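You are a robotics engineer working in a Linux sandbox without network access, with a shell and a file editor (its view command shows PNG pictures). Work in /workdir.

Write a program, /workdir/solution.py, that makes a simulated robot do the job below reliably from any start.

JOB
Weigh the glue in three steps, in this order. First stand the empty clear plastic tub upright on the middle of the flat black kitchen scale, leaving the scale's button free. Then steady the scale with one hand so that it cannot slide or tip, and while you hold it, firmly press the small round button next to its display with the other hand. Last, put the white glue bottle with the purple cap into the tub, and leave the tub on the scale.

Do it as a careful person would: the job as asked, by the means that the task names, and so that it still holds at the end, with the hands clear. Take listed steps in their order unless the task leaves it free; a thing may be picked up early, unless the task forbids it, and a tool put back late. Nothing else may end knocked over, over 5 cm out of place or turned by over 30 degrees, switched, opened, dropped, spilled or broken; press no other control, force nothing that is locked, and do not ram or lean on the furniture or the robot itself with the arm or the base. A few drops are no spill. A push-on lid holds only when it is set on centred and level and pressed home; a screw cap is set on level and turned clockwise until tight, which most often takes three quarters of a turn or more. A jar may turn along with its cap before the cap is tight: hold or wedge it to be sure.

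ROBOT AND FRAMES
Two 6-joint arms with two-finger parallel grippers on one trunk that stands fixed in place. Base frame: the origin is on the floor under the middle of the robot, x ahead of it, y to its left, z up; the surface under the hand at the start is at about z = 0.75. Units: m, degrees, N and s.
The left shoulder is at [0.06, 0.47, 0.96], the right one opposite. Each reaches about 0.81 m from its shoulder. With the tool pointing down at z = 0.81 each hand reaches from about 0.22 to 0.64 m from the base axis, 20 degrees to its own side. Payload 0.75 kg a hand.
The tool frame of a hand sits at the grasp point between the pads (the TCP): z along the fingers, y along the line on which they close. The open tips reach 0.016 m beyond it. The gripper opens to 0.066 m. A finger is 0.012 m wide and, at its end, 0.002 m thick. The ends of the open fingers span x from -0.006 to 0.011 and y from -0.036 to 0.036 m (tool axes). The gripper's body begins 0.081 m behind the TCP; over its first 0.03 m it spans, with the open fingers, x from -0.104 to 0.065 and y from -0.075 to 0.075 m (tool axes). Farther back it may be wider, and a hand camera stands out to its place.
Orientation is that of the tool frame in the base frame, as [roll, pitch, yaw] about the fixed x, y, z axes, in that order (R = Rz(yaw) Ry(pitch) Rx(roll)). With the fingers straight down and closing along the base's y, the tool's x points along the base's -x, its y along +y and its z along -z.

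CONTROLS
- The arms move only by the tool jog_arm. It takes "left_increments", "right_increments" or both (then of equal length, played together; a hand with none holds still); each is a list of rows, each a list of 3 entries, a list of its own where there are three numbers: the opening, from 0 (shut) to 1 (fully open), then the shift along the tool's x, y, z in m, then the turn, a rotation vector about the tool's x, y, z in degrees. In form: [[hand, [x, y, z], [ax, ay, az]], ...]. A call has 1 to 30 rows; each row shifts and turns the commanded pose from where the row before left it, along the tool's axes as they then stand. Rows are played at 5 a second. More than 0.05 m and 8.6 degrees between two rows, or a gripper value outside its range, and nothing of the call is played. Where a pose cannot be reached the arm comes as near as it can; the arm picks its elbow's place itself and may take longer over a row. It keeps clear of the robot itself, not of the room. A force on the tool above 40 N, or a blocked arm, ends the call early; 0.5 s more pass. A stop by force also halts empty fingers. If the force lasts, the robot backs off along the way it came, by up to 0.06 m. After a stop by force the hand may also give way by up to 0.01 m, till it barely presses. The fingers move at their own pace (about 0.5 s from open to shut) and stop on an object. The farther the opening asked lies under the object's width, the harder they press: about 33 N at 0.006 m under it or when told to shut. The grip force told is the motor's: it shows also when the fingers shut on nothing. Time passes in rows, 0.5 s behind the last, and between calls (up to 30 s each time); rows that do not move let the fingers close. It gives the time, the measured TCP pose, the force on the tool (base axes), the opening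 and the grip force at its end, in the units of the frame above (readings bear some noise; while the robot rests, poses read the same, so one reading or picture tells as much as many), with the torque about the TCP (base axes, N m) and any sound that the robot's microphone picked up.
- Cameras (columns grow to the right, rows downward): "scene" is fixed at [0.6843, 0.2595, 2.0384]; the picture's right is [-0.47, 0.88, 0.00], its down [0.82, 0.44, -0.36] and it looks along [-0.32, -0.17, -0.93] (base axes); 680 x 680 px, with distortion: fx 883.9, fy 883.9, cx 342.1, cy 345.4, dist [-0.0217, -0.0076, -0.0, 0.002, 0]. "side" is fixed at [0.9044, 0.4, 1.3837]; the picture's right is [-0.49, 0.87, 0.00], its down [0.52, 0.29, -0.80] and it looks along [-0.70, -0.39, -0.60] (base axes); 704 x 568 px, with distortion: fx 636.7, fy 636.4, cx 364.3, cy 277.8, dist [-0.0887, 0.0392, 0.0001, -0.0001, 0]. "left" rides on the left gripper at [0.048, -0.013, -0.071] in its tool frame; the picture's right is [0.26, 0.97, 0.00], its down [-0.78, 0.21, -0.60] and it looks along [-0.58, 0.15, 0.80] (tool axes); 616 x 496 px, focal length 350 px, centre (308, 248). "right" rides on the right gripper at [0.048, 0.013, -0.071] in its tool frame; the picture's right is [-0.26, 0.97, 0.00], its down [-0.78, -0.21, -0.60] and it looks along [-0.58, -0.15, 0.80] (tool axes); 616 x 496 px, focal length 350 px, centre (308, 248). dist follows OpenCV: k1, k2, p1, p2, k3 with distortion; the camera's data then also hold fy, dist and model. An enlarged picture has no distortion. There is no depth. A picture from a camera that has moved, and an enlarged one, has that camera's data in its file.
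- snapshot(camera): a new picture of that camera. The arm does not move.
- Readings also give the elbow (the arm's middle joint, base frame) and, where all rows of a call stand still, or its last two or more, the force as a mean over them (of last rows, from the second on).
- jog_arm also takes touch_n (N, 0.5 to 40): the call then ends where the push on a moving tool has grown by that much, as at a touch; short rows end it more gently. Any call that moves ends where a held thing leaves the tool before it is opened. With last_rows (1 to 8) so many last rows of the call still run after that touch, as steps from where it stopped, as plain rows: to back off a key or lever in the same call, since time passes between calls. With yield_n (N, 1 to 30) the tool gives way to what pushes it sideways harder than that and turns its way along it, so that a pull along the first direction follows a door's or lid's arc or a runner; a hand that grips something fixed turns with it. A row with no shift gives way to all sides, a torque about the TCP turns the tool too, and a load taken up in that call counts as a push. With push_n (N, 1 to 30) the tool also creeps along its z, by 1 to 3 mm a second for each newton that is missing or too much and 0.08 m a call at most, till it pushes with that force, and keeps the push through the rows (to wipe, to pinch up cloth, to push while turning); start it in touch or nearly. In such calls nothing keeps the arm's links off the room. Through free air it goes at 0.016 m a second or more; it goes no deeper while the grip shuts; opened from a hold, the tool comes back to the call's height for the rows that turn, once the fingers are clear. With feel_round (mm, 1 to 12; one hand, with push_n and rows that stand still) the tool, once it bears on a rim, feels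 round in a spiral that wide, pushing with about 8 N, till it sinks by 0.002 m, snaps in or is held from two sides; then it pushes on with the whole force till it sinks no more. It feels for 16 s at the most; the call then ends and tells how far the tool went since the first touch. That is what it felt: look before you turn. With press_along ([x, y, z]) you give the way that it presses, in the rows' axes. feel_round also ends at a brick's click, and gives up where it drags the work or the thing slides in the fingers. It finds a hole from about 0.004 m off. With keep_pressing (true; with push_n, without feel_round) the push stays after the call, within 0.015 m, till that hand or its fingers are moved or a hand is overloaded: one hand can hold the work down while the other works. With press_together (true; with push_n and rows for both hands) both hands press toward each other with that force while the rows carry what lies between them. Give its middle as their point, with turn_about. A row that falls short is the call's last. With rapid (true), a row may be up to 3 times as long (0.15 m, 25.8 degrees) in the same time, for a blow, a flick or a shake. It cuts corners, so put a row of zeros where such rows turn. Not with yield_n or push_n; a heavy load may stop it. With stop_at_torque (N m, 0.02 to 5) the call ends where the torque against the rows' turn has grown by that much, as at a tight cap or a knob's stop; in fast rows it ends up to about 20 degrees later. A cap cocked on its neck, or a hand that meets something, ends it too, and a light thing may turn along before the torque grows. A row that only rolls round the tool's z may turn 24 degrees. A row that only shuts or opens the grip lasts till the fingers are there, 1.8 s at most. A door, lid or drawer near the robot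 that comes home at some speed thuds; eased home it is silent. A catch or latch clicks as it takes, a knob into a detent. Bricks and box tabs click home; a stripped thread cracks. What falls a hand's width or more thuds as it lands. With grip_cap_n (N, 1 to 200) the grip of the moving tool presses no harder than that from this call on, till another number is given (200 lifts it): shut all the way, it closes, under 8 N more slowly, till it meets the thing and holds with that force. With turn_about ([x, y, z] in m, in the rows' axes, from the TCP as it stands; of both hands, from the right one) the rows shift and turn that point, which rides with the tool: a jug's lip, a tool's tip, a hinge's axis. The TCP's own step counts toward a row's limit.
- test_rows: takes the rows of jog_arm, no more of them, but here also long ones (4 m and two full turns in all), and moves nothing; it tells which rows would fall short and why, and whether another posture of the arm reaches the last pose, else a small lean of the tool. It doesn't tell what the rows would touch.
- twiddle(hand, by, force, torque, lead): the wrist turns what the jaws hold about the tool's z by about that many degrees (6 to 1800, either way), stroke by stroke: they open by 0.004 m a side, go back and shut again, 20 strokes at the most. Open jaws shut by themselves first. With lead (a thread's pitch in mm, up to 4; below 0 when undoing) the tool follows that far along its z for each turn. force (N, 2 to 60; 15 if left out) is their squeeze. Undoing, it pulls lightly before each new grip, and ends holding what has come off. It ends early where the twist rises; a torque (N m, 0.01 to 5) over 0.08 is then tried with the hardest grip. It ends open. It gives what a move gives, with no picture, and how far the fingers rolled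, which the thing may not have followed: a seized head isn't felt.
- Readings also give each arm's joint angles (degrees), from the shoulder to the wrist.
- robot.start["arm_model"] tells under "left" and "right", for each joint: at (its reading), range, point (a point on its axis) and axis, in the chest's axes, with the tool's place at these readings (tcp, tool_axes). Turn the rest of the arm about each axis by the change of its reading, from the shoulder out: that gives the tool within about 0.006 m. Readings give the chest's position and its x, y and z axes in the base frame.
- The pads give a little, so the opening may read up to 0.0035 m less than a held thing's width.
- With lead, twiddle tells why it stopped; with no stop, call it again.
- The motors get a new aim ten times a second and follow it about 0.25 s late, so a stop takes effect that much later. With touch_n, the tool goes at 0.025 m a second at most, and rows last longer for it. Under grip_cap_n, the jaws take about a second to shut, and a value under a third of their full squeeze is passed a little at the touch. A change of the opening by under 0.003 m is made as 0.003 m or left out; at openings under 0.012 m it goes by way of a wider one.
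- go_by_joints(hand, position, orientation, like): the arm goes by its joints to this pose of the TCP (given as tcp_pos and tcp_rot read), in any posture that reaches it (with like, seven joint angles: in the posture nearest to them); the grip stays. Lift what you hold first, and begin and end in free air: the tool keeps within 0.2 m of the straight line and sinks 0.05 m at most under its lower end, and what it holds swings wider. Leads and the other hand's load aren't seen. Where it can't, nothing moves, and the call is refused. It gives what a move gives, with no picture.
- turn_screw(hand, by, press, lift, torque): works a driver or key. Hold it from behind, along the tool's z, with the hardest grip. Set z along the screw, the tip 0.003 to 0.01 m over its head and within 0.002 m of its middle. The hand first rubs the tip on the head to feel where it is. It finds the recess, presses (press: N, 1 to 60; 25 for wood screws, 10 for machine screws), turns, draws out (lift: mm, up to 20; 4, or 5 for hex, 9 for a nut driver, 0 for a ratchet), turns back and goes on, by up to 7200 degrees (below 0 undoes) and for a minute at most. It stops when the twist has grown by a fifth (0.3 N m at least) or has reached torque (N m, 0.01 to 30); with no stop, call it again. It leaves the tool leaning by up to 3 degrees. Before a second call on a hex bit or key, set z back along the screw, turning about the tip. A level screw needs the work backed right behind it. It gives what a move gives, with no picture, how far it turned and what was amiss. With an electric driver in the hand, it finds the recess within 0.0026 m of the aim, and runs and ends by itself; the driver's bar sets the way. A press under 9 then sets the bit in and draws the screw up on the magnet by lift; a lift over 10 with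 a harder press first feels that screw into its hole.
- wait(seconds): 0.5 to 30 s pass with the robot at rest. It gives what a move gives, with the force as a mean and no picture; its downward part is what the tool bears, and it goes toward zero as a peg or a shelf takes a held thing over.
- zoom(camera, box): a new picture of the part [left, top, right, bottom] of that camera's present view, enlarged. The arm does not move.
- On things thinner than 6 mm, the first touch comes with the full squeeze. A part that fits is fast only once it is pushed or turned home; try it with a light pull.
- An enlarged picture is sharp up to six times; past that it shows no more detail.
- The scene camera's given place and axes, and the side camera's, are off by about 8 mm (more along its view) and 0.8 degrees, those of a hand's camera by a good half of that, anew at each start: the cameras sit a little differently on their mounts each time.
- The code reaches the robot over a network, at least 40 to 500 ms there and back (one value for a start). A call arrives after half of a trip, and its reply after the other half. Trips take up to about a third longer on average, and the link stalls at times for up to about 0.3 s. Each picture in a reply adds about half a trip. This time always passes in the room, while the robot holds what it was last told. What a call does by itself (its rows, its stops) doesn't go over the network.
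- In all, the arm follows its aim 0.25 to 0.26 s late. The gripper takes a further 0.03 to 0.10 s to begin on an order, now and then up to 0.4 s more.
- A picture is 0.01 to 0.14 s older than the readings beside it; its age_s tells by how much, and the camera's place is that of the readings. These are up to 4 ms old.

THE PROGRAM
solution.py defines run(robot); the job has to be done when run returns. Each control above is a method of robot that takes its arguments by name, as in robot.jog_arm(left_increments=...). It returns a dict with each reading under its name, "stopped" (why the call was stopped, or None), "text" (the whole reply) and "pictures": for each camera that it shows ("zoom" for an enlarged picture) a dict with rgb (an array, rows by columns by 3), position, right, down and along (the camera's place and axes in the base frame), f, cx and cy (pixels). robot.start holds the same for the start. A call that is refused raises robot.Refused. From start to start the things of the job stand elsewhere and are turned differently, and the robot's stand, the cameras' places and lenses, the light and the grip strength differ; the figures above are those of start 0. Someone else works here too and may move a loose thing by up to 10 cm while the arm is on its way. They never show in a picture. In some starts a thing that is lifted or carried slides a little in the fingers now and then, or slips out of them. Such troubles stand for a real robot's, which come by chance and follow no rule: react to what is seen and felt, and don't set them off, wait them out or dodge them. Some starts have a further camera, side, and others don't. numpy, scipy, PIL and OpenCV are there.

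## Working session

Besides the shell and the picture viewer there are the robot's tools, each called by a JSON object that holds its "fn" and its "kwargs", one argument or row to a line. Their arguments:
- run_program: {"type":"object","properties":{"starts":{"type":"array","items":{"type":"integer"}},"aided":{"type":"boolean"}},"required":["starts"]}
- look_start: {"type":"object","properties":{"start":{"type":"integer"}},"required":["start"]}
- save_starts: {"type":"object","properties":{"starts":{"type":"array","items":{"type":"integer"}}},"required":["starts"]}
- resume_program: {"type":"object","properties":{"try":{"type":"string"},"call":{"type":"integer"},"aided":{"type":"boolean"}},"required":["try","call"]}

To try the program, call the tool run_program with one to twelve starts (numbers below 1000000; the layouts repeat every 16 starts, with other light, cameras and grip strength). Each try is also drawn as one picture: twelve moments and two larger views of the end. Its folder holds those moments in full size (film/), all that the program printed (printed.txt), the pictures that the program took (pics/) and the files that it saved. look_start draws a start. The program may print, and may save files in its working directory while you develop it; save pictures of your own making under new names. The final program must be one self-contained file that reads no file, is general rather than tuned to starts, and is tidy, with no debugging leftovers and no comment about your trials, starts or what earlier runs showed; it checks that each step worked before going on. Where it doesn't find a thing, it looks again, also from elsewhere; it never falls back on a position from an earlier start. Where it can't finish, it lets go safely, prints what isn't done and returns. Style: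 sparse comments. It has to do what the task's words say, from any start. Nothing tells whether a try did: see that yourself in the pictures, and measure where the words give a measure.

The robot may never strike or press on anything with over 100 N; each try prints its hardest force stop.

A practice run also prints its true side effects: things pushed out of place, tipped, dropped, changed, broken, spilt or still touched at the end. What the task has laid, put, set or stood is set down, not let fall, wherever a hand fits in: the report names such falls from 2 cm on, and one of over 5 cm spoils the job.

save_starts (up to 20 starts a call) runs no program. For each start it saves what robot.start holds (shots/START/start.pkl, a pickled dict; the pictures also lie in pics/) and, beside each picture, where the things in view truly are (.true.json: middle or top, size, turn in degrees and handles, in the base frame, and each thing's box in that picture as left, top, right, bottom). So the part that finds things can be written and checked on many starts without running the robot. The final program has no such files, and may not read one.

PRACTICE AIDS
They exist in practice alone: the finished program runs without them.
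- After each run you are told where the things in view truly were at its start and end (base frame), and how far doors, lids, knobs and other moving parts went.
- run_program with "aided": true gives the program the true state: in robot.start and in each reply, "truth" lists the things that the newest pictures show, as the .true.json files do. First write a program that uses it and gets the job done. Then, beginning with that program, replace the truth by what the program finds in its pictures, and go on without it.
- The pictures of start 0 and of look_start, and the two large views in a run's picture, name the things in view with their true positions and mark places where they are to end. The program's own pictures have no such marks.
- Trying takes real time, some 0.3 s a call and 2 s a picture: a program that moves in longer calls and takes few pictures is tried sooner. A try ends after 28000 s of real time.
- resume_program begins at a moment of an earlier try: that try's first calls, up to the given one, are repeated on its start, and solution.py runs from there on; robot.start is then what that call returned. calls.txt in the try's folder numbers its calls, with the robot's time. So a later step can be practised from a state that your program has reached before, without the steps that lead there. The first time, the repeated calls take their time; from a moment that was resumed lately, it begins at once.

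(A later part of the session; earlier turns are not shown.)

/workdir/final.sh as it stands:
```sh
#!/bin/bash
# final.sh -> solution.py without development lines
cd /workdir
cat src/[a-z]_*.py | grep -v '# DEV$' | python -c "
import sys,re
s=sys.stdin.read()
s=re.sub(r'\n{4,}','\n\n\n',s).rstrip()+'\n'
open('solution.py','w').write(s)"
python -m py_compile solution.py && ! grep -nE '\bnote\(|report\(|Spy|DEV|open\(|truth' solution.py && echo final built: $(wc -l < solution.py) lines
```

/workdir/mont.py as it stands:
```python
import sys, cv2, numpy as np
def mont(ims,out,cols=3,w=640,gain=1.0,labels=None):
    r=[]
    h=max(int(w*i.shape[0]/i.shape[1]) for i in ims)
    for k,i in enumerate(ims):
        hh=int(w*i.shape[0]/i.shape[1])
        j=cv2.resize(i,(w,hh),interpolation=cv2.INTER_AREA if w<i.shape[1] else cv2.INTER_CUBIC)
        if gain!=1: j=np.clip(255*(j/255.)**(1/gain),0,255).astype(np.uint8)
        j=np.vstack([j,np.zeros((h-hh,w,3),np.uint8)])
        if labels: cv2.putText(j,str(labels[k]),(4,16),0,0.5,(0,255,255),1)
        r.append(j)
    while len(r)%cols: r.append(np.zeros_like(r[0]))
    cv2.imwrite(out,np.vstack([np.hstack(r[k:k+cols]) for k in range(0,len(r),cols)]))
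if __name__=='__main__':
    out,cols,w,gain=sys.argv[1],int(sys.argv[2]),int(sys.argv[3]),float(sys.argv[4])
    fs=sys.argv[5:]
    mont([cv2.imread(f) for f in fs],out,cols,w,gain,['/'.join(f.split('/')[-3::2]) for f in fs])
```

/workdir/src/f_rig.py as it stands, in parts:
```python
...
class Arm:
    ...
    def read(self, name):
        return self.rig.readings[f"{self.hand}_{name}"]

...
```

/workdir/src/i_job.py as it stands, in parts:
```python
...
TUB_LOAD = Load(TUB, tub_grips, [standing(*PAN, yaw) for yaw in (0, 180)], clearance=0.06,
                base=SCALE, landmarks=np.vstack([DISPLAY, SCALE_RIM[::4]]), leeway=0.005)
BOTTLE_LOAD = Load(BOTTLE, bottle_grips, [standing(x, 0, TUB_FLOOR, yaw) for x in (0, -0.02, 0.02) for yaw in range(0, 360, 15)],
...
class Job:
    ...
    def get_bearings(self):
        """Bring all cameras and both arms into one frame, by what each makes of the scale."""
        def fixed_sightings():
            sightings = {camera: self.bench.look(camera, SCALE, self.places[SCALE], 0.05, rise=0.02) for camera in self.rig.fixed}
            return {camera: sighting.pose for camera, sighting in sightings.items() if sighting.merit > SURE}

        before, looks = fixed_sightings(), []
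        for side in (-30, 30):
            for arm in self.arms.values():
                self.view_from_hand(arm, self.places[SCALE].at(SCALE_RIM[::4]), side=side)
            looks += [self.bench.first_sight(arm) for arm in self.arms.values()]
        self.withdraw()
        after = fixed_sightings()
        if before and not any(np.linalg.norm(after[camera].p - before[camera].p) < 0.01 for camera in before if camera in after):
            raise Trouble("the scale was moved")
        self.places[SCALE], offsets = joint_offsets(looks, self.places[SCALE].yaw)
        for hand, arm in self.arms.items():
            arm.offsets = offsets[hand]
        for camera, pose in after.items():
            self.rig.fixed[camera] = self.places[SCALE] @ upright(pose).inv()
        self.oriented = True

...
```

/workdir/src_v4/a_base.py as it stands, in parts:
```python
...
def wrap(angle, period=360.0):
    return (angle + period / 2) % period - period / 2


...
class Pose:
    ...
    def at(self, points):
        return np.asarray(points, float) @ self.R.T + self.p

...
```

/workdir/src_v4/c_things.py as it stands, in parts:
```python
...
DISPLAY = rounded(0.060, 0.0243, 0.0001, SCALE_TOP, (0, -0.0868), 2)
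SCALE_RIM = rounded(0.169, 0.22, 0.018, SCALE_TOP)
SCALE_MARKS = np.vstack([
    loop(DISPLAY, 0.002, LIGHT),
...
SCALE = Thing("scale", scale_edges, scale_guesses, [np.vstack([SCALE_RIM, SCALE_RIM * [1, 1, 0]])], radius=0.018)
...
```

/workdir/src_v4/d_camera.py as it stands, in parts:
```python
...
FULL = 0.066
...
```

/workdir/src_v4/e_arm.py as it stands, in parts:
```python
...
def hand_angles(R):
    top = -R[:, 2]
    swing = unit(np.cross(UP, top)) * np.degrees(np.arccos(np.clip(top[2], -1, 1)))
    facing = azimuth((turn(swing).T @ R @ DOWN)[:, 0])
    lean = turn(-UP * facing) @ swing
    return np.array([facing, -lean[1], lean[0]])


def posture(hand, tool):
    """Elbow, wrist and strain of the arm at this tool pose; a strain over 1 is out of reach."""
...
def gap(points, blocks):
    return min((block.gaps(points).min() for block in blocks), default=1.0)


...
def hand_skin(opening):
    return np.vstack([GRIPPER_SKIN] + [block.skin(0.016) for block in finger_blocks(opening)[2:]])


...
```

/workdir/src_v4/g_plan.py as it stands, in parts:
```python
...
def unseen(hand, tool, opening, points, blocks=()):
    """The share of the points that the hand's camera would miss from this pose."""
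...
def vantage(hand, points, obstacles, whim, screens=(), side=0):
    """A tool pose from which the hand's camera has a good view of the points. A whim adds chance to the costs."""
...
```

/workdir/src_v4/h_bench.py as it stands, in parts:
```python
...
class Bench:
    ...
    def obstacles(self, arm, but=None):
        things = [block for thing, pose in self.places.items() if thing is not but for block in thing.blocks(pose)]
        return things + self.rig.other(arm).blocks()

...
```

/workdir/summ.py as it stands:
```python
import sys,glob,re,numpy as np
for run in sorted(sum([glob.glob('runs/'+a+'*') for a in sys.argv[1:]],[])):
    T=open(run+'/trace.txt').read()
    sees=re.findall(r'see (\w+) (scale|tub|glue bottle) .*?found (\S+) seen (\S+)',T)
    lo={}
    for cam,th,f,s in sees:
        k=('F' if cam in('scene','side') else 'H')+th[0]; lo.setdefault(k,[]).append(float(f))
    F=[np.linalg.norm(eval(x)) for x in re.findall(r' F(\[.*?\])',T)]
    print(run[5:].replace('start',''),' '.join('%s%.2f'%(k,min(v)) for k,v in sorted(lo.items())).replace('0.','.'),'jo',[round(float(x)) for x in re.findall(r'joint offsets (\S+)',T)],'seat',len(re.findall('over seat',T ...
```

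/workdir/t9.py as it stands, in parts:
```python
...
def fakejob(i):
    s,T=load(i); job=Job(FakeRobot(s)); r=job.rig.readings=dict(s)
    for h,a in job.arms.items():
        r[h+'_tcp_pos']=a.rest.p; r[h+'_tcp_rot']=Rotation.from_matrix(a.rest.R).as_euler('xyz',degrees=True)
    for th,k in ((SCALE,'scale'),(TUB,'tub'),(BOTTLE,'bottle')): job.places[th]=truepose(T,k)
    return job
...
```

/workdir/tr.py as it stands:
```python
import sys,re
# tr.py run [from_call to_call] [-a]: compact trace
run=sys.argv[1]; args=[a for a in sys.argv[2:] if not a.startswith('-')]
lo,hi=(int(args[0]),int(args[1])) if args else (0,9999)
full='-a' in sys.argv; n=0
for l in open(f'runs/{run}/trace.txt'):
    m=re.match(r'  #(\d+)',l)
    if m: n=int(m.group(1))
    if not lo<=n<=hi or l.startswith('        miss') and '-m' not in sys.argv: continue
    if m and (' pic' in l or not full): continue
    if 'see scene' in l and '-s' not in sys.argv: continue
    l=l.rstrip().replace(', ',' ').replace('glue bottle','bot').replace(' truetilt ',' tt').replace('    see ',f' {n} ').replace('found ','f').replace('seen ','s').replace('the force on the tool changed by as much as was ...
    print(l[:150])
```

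```bash
cd /workdir; python summ.py 027 | sed 's/, / /g'; python tr.py 027_start63 0 45 | cut -c1-120; ls runs/027_start63 | grep -E 'fit_01[48]'
```

```text
027_52 Fg.77 Fs.72 Ft.86 Hg.66 Hs.79 Ht.60 jo [7] seat 5 h [-1 1] Fmax 27 bear [[0 -3 -2]] T 2
027_55 Fg.76 Fs.75 Ft.94 Hg.69 Hs.90 Ht.72 jo [7] seat 4 h [2 1] Fmax 26 bear [[0 -1 -3]] T 0
027_59 Fg.80 Fs.89 Ft.94 Hg.76 Hs.90 Ht.71 jo [3] seat 4 h [1 1] Fmax 26 bear [[0 0 -2]] T 0
027_62 Fg.78 Fs.86 Ft.96 Hg.69 Hs.42 Ht.87 jo [6] seat 4 h [0 4] Fmax 29 bear [[0 -2 -2]] T 1
027_63 Fg.76 Fs.77 Ft.80 Hg.69 Hs.34 Ht.34 jo [2] seat 4 h [2 -3] Fmax 28 bear [[2 -1 -2]] T 2
027_68 Fg.94 Fs.68 Ft.97 Hg.78 Hs.50 Ht.65 jo [6] seat 4 h [0 4] Fmax 25 bear [[0 0 -2]] T 0
027_75 Fg.90 Fs.89 Ft.96 Hg.62 Hs.90 Ht.66 jo [3] seat 4 h [0 5] Fmax 27 bear [[-2 1 -2]] T 0
027_78 Fg.73 Fs.90 Ft.95 Hg.68 Hs.90 Ht.05 jo [7] seat 4 h [1 -2] Fmax 28 bear [[2 -2 -1]] T 1
mount (np.float64(0.94) [0 1 -4]) (np.float64(0.83) [4 -1 4]) (np.float64(0.79) [-2 -5 15]) (np.float64(0.7) [1 1 -2]) (
mount (np.float64(0.95) [0 4 -5]) (np.float64(0.78) [1 -2 15]) (np.float64(0.95) [0 4 -4]) (np.float64(0.71) [-2 6 -8]) 
 10 side scale [.425 .042 .758] yaw -109 lean .0 f0.96 s1.00 err [-7 1 -3] yaw -0 tt0
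 13 left scale [.435 .032 .767] yaw -108 lean 1.7 f0.84 s0.84 err [3 -9 6] yaw 1 tt0
 13 left scale [.435 .051 .754] yaw -108 lean 3.3 f0.83 s0.84 err [3 10 -7] yaw 1 tt0
 13 left scale [.419 .041 .762] yaw -108 lean 4.9 f0.83 s0.84 err [-13 0 1] yaw 1 tt0
 13 left scale [.451 .064 .762] yaw 93 lean 3.2 f0.34 s0.97 err [19 23 1] yaw 22 tt0
 13 left scale [.402 .006 .762] yaw 160 lean 2.1 f0.43 s0.91 err [-30 -35 1] yaw 89 tt0
 13 left scale [.451 .023 .774] yaw -108 lean 5.6 f0.83 s0.84 err [19 -18 13] yaw 1 tt0
 13 left scale [.451 .041 .76] yaw -108 lean 3.8 f0.83 s0.84 err [19 0 -1] yaw 1 tt0
 14 right scale [.435 .031 .756] yaw -109 lean 1.3 f0.74 s0.96 err [3 -10 -5] yaw -0 tt0
 14 right scale [.434 .046 .761] yaw -109 lean 4.2 f0.75 s0.96 err [2 5 0] yaw -0 tt0
 14 right scale [.421 .039 .746] yaw -109 lean 5.5 f0.75 s0.96 err [-11 -2 -15] yaw -0 tt0
 14 right scale [.421 .023 .742] yaw -109 lean 6.3 f0.75 s0.96 err [-11 -18 -19] yaw -0 tt0
 14 right scale [.435 .016 .753] yaw -109 lean 5.9 f0.74 s0.96 err [3 -25 -8] yaw -0 tt0
 14 right scale [.447 .024 .769] yaw -110 lean 4.6 f0.74 s0.96 err [15 -17 8] yaw -1 tt0
 14 right scale [.447 .039 .772] yaw -109 lean 3.7 f0.74 s0.96 err [15 -2 11] yaw -0 tt0
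 17 left scale [.431 .031 .764] yaw -108 lean 2.5 f0.80 s1.00 err [-1 -10 3] yaw 1 tt0
 17 left scale [.431 .054 .752] yaw -108 lean 3.0 f0.80 s1.00 err [-1 13 -9] yaw 1 tt0
 17 left scale [.411 .043 .752] yaw -108 lean 5.1 f0.79 s1.00 err [-21 2 -9] yaw 1 tt0
 17 left scale [.412 .021 .764] yaw -108 lean 6.8 f0.79 s1.00 err [-20 -20 3] yaw 1 tt0
 17 left scale [.431 .01 .777] yaw -108 lean 7.2 f0.80 s1.00 err [-1 -31 16] yaw 1 tt0
 17 left scale [.45 .021 .779] yaw -109 lean 5.6 f0.80 s1.00 err [18 -20 18] yaw 0 tt0
 17 left scale [.45 .042 .767] yaw -108 lean 3.1 f0.80 s1.00 err [18 1 6] yaw 1 tt0
 18 right scale [.435 .028 .769] yaw 70 lean 3.4 f0.40 s0.84 err [3 -13 8] yaw -1 tt0
 18 right scale [.448 .069 .763] yaw 71 lean 3.3 f0.44 s0.79 err [16 28 2] yaw -0 tt0
 18 right scale [.43 .05 .759] yaw 72 lean 6.7 f0.44 s0.82 err [-2 9 -2] yaw 1 tt0
 18 right scale [.427 .028 .75] yaw 72 lean 5.2 f0.43 s0.82 err [-5 -13 -11] yaw 1 tt0
 18 right scale [.436 .01 .753] yaw 74 lean 2.9 f0.48 s0.84 err [4 -31 -8] yaw 3 tt0
 18 right scale [.448 .02 .768] yaw 71 lean 1.9 f0.42 s0.84 err [16 -21 7] yaw 0 tt0
 18 right scale [.458 .051 .763] yaw 72 lean 4.4 f0.44 s0.81 err [26 10 2] yaw 1 tt0
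TROUBLE the right hand does not see the scale
 26 side scale [.425 .042 .758] yaw -109 lean .0 f0.96 s1.00 err [-7 1 -3] yaw -0 tt0
 29 left scale [.434 .031 .766] yaw -108 lean 2.0 f0.82 s0.97 err [2 -10 5] yaw 1 tt0
 29 left scale [.434 .053 .751] yaw -108 lean 3.0 f0.82 s0.97 err [2 12 -10] yaw 1 tt0
 29 left scale [.415 .042 .755] yaw -108 lean 4.9 f0.82 s0.97 err [-17 1 -6] yaw 1 tt0
 29 left scale [.416 .02 .771] yaw -108 lean 6.5 f0.82 s0.97 err [-16 -21 10] yaw 1 tt0
 29 left scale [.431 -.004 .783] yaw -106 lean 4.2 f0.60 s0.96 err [-1 -45 22] yaw 3 tt0
 29 left scale [.453 .02 .78] yaw -108 lean 5.7 f0.82 s0.97 err [21 -21 19] yaw 1 tt0
 29 left scale [.453 .042 .764] yaw -108 lean 3.7 f0.82 s0.97 err [21 1 3] yaw 1 tt0
 30 right scale [.429 .037 .755] yaw -109 lean 1.6 f0.75 s0.96 err [-3 -4 -6] yaw 0 tt0
 30 right scale [.429 .058 .765] yaw -109 lean 5.3 f0.75 s0.96 err [-3 17 4] yaw 0 tt0
 30 right scale [.409 .046 .752] yaw -109 lean 5.9 f0.74 s0.96 err [-23 5 -9] yaw 0 tt0
 30 right scale [.409 .025 .741] yaw -109 lean 6.2 f0.75 s0.96 err [-23 -16 -20] yaw 0 tt0
 30 right scale [.428 .014 .747] yaw -109 lean 5.0 f0.75 s0.96 err [-4 -27 -14] yaw 0 tt0
 30 right scale [.447 .026 .762] yaw -109 lean 3.4 f0.75 s0.96 err [15 -15 1] yaw 0 tt0
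 30 right scale [.447 .047 .771] yaw -108 lean 3.8 f0.75 s0.96 err [15 6 10] yaw 1 tt0
 33 left scale [.428 .038 .761] yaw -108 lean 2.2 f0.78 s1.00 err [-4 -3 0] yaw 1 tt0
 33 left scale [.428 .054 .754] yaw -108 lean 3.4 f0.78 s1.00 err [-4 13 -7] yaw 1 tt0
 33 left scale [.414 .046 .746] yaw -108 lean 5.6 f0.78 s1.00 err [-18 5 -15] yaw 1 tt0
 33 left scale [.414 .03 .754] yaw -108 lean 7.0 f0.78 s1.00 err [-18 -11 -7] yaw 1 tt0
 33 left scale [.428 .022 .769] yaw -108 lean 6.8 f0.78 s1.00 err [-4 -19 8] yaw 1 tt0
 33 left scale [.442 .03 .777] yaw -108 lean 5.3 f0.78 s1.00 err [10 -11 16] yaw 1 tt0
 33 left scale [.442 .045 .769] yaw -108 lean 3.1 f0.78 s1.00 err [10 4 8] yaw 1 tt0
 34 right scale [.427 .041 .761] yaw -109 lean 1.3 f0.76 s0.78 err [-5 0 0] yaw 0 tt0
 34 right scale [.428 .06 .776] yaw -109 lean 5.6 f0.75 s0.78 err [-4 19 15] yaw 0 tt0
 34 right scale [.411 .05 .767] yaw -109 lean 6.1 f0.76 s0.78 err [-21 9 6] yaw 0 tt0
 34 right scale [.411 .031 .754] yaw -109 lean 5.5 f0.76 s0.78 err [-21 -10 -7] yaw 0 tt0
 34 right scale [.427 .021 .749] yaw -109 lean 4.1 f0.76 s0.78 err [-5 -20 -12] yaw 0 tt0
 34 right scale [.444 .031 .757] yaw -109 lean 3.5 f0.76 s0.78 err [12 -10 -4] yaw 0 tt0
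 34 right scale [.443 .05 .771] yaw -108 lean 4.5 f0.76 s0.78 err [11 9 10] yaw 1 tt0
 38 side scale [.425 .042 .758] yaw -109 lean .0 f0.96 s1.00 err [-7 1 -3] yaw -0 tt0
joint offsets 2.386 [.4321 .0388 .0822 -.3608 -.6469 .5856 1.4389 -.8518 .3054 .5764 .2099 -.4146 -1.2675 .7607 .9068]
tub on scale [-.2183 -.1332 -.0] 113.1396
plan .2447 left [-.0 -.06 .056] [3.6 10.0 7.0] [-109.5 9.9 7.0]
fit_014_right_ale.jpg
fit_018_right_ale.jpg
```

```bash
cd /workdir; python mont.py m0.png 2 560 1 runs/027_start63/fit_014_right_ale.jpg runs/027_start63/fit_018_right_ale.jpg
```

```text
(no output)
```

View /workdir/m0.png

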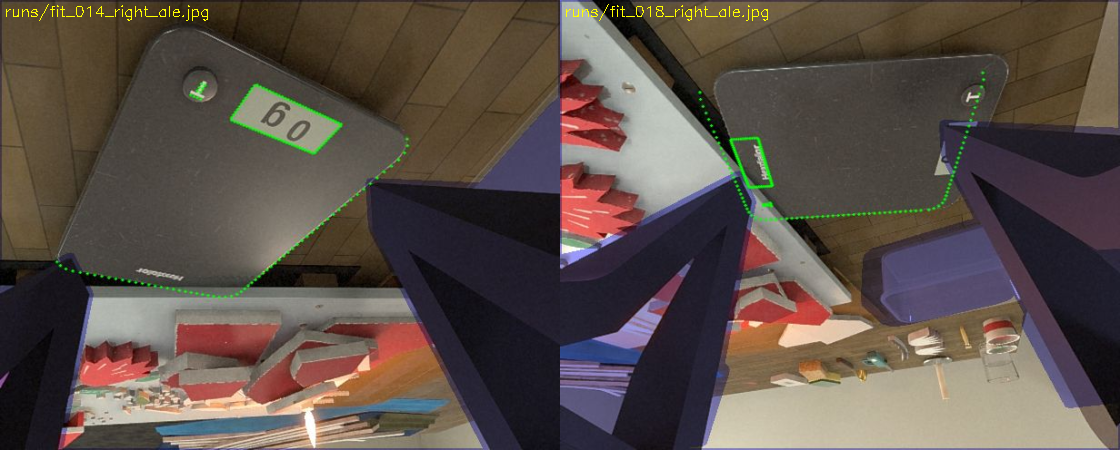

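```bash
cd /workdir; python - <<'E'
p='/workdir/src/c_things.py'; s=open(p).read()
old='''SCALE_MARKS = np.vstack(['''
s=s.replace(old,'''SCALE_LANDMARKS = np.vstack([DISPLAY, SCALE_RIM[::4]])
'''+old,1); open(p,'w').write(s)
p='/workdir/src/i_job.py'; s=open(p).read()
s=s.replace("landmarks=np.vstack([DISPLAY, SCALE_RIM[::4]])","landmarks=SCALE_LANDMARKS").replace("self.places[SCALE].at(SCALE_RIM[::4]), side=side","self.places[SCALE].at(SCALE_LANDMARKS), side=side")
open(p,'w').write(s)
E
grep -n LANDMARKS src/*.py; cat > t28.py <<'E'
exec(open('t9.py').read().split("if __name__")[0])
def note(*a): pass
for pts in (SCALE_RIM[::4],SCALE_LANDMARKS):
  R=[]
  for i in range(16):
    job=fakejob(i); S=job.places[SCALE]; r=job.rig.readings
    for side in (-30,30):
        for h,arm in job.arms.items():
            t=vantage(h,S.at(pts),job.bench.obstacles(arm),0,(),side)
            r[h+'_tcp_pos']=t.p; r[h+'_tcp_rot']=Rotation.from_matrix(t.R).as_euler('xyz',degrees=True)
            R.append([unseen(h,t,FULL,S.at(DISPLAY)),unseen(h,t,FULL,S.at(SCALE_RIM)),posture(h,t)[2],hand_angles(t.R)[0],gap(t.at(hand_skin(.07)),job.bench.obstacles(arm))])
  R=np.array(R); print('display hidden',(R[:,0]>0).sum(),(R[:,0]>.3).sum(),'rim',np.percentile(R[:,1],[50,90,100]).round(2),'strain',R[:,2].max().round(2),'gap',R[:,4].min().round(3),'spread',np.percentile(abs(wrap(np.diff(R[:,3].reshape(16,2,2),axis=1))),[0,10,50]).round())
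E
python t28.py
```

```text
src/c_things.py:9:SCALE_LANDMARKS = np.vstack([DISPLAY, SCALE_RIM[::4]])
src/i_job.py:15:                base=SCALE, landmarks=SCALE_LANDMARKS, leeway=0.005)
src/i_job.py:80:                self.view_from_hand(arm, self.places[SCALE].at(SCALE_LANDMARKS), side=side)
display hidden 0 0 rim [0.   0.03 0.09] strain 0.31 gap 0.047 spread [20. 22. 60.]
display hidden 0 0 rim [0.   0.   0.09] strain 0.21 gap 0.046 spread [20. 40. 40.]
```

```bash
cd /workdir; ./final.sh; python unused.py; rm -rf src_v4; cp -r src src_v4; cp solution.py final_v4.py; grep -nE '#|"""' solution.py | cut -c1-150 | head -80
```

```text
final built: 1401 lines
unused ['_', '__init__', '__matmul__', 'run']
undefined []
tub_grips {'place'}
long lines []
1:"""Weigh the glue: tub onto the scale, hold the scale and press its button, glue bottle into the tub."""
18:    """Something went wrong that looking again and starting the step afresh may mend."""
88:# ---------------------------------------------------------------- pictures
140:# An edge is a row: point (3), tangent (3), colour weights (3). The weights give the contrast of
141:# the tangent's left side against its right, seen in the picture; all zero means any contrast.
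152:    """Edges round a closed polygon, evenly spaced (as seen from the eye, if given)."""
176:    """Edges along a convex solid's outline, less those that lie over the solids in `behind`."""
198:    """Offset along the normal, and strength, of the likeliest edge near each point; lines under the breadth don't count."""
221:    """Fit the pose place(x) to the picture's edges; x has a normal prior with this spread.
223:    Returns x, the share of the visible edges that were found, and the share that was visible."""
249:    """Best places (x, y, yaw) for flat edges in the picture, rectified onto the plane at height z."""
285:# ---------------------------------------------------------------- the things (origin: middle of the foot)
350:    """Upright, leaning and lying poses that put the cap on a purple spot."""
386:        """Refine a guess that may be off by `slack` sideways, `rise` in height, `tip` in lean and `spin` in yaw."""
398:        """Like fit, but it starts again round about when the outline has caught on other edges."""
425:# ---------------------------------------------------------------- hand cameras
456:    """The camera's true place on the gripper, from the open fingers' outline in (picture, opening) pairs."""
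488:# ---------------------------------------------------------------- arm geometry
497:    """Tool axes with the camera facing this azimuth and the fingers leaning forward and to its left."""
510:    """Elbow, wrist and strain of the arm at this tool pose; a strain over 1 is out of reach."""
528:    """The arm's azimuth, the upper arm's elevation and the elbow's angle."""
536:    """The tool pose with the arm's six joints turned on by these angles."""
547:    """The scale's pose and each arm's true less its read joint angles, from (hand, reading, scale in tool) looks.
549:    The offsets are taken to be a few degrees, and to shift a hand in a usual posture by a few millimetres only."""
571:    """Poses from a to b; the tool point `pivot` goes straight and the wrist never spins through its limit."""
588:    """A box whose upright edges may be rounded; with a wall thickness, only its upright walls."""
645:# ---------------------------------------------------------------- the robot
648:    """One arm. Its poses are the readings, corrected by its joints' offsets."""
682:        """Run through these poses. Friction holds each joint back, so the commands lead in the way that it is to turn."""
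707:        """Move through the goals, then make up for the joints' lag till the last is nearly met."""
721:        """Sink gently till the hand or its load bears on something."""
735:        """Whether the fingers have come onto a thinner part of the load since this was last asked."""
759:        """The part of a camera's picture that holds these points, or None if that is most of it."""
779:        """A new picture in the common frame, enlarged round the points, with the arms masked out."""
792:# ---------------------------------------------------------------- choosing poses
806:    """How awkward these tool poses are, by the arm's strain and its nearness to furniture and to obstacles that may give."""
820:    """The share of the points that the hand's camera would miss from this pose."""
831:    """A tool pose from which the hand's camera has a good view of the points. A whim adds chance to the costs."""
849:    """The easiest way to the goal: straight, or over the things on the table."""
865:    """The tool's pose in a thing's frame as the thing is taken, and as it is carried."""
872:    """Pinches on the middle of each wall, tipped a little so that the tub hangs level."""
880:    """Across the flat of the body, which holds best, or else on the cap's collar, about which a fallen bottle can swing."""
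898:    """The tool pose that puts the lowest part of the shut fingertips on this point."""
904:    """The way to command a soft arm so that it pushes straight down and does not skid outward."""
909:    """The holding hand and its pose, then the pressing hand and its pose."""
934:# ---------------------------------------------------------------- keeping track of the things
949:        """The nearest place on the table where the thing can stand clear of the others."""
956:        """The view without the things that may stand on this one."""
978:        """The height of what a thing would stand on at this point."""
987:        """Search a camera's whole picture, and check each thing in an enlarged one; returns the things not found."""
1005:        """The arm's reading and the scale in its tool frame, while the camera's aim may still be well off."""
1020:        """A thing's pose as this hand sees it; the given spot on it has to be within the leeway of the guess."""
1033:        """Find how the load hangs now: it may have slid or swung. The less of it shows, the less its distance is trusted."""
1048:        """See from the other hand where the base stands, and how the load hangs over it."""
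1061:# ---------------------------------------------------------------- the job
1067:    """How a thing is taken, and where it may stand in its base's frame; the first seat is the middle."""
1095:        """Bring both arms to rest; whatever is still held is set down first."""
1110:    # ---- finding things
1119:        """Find all three things, with the fixed cameras or else from the hands."""
1132:        """Bring all cameras and both arms into one frame, by what each makes of the scale."""
1153:    # ---- picking and placing
1159:        """The cost and number of the easiest seat for a load in whose frame the tool lies like this."""
1169:        """The cost of the easiest way to move a load, and its hand, grip and seat."""
1209:        """Hold the fallen bottle's collar lightly, and raise it over the edge of the foot."""
1230:        """Bring the load over the goal with its foot at this level, along the free middle of the bench."""
1243:        """Bring the load just over its seat, as the other hand's camera sees it."""
1287:        """Stand the bottle on a free part of the table, turned handily for the nearer arm."""
1305:        """A bottle that offers no good grip is first turned and moved to where it does."""
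1313:    # ---- the button
1348:    # ---- the order of things
1381:        """Look, take the first step that is left, and look again; returns what is not done."""
```

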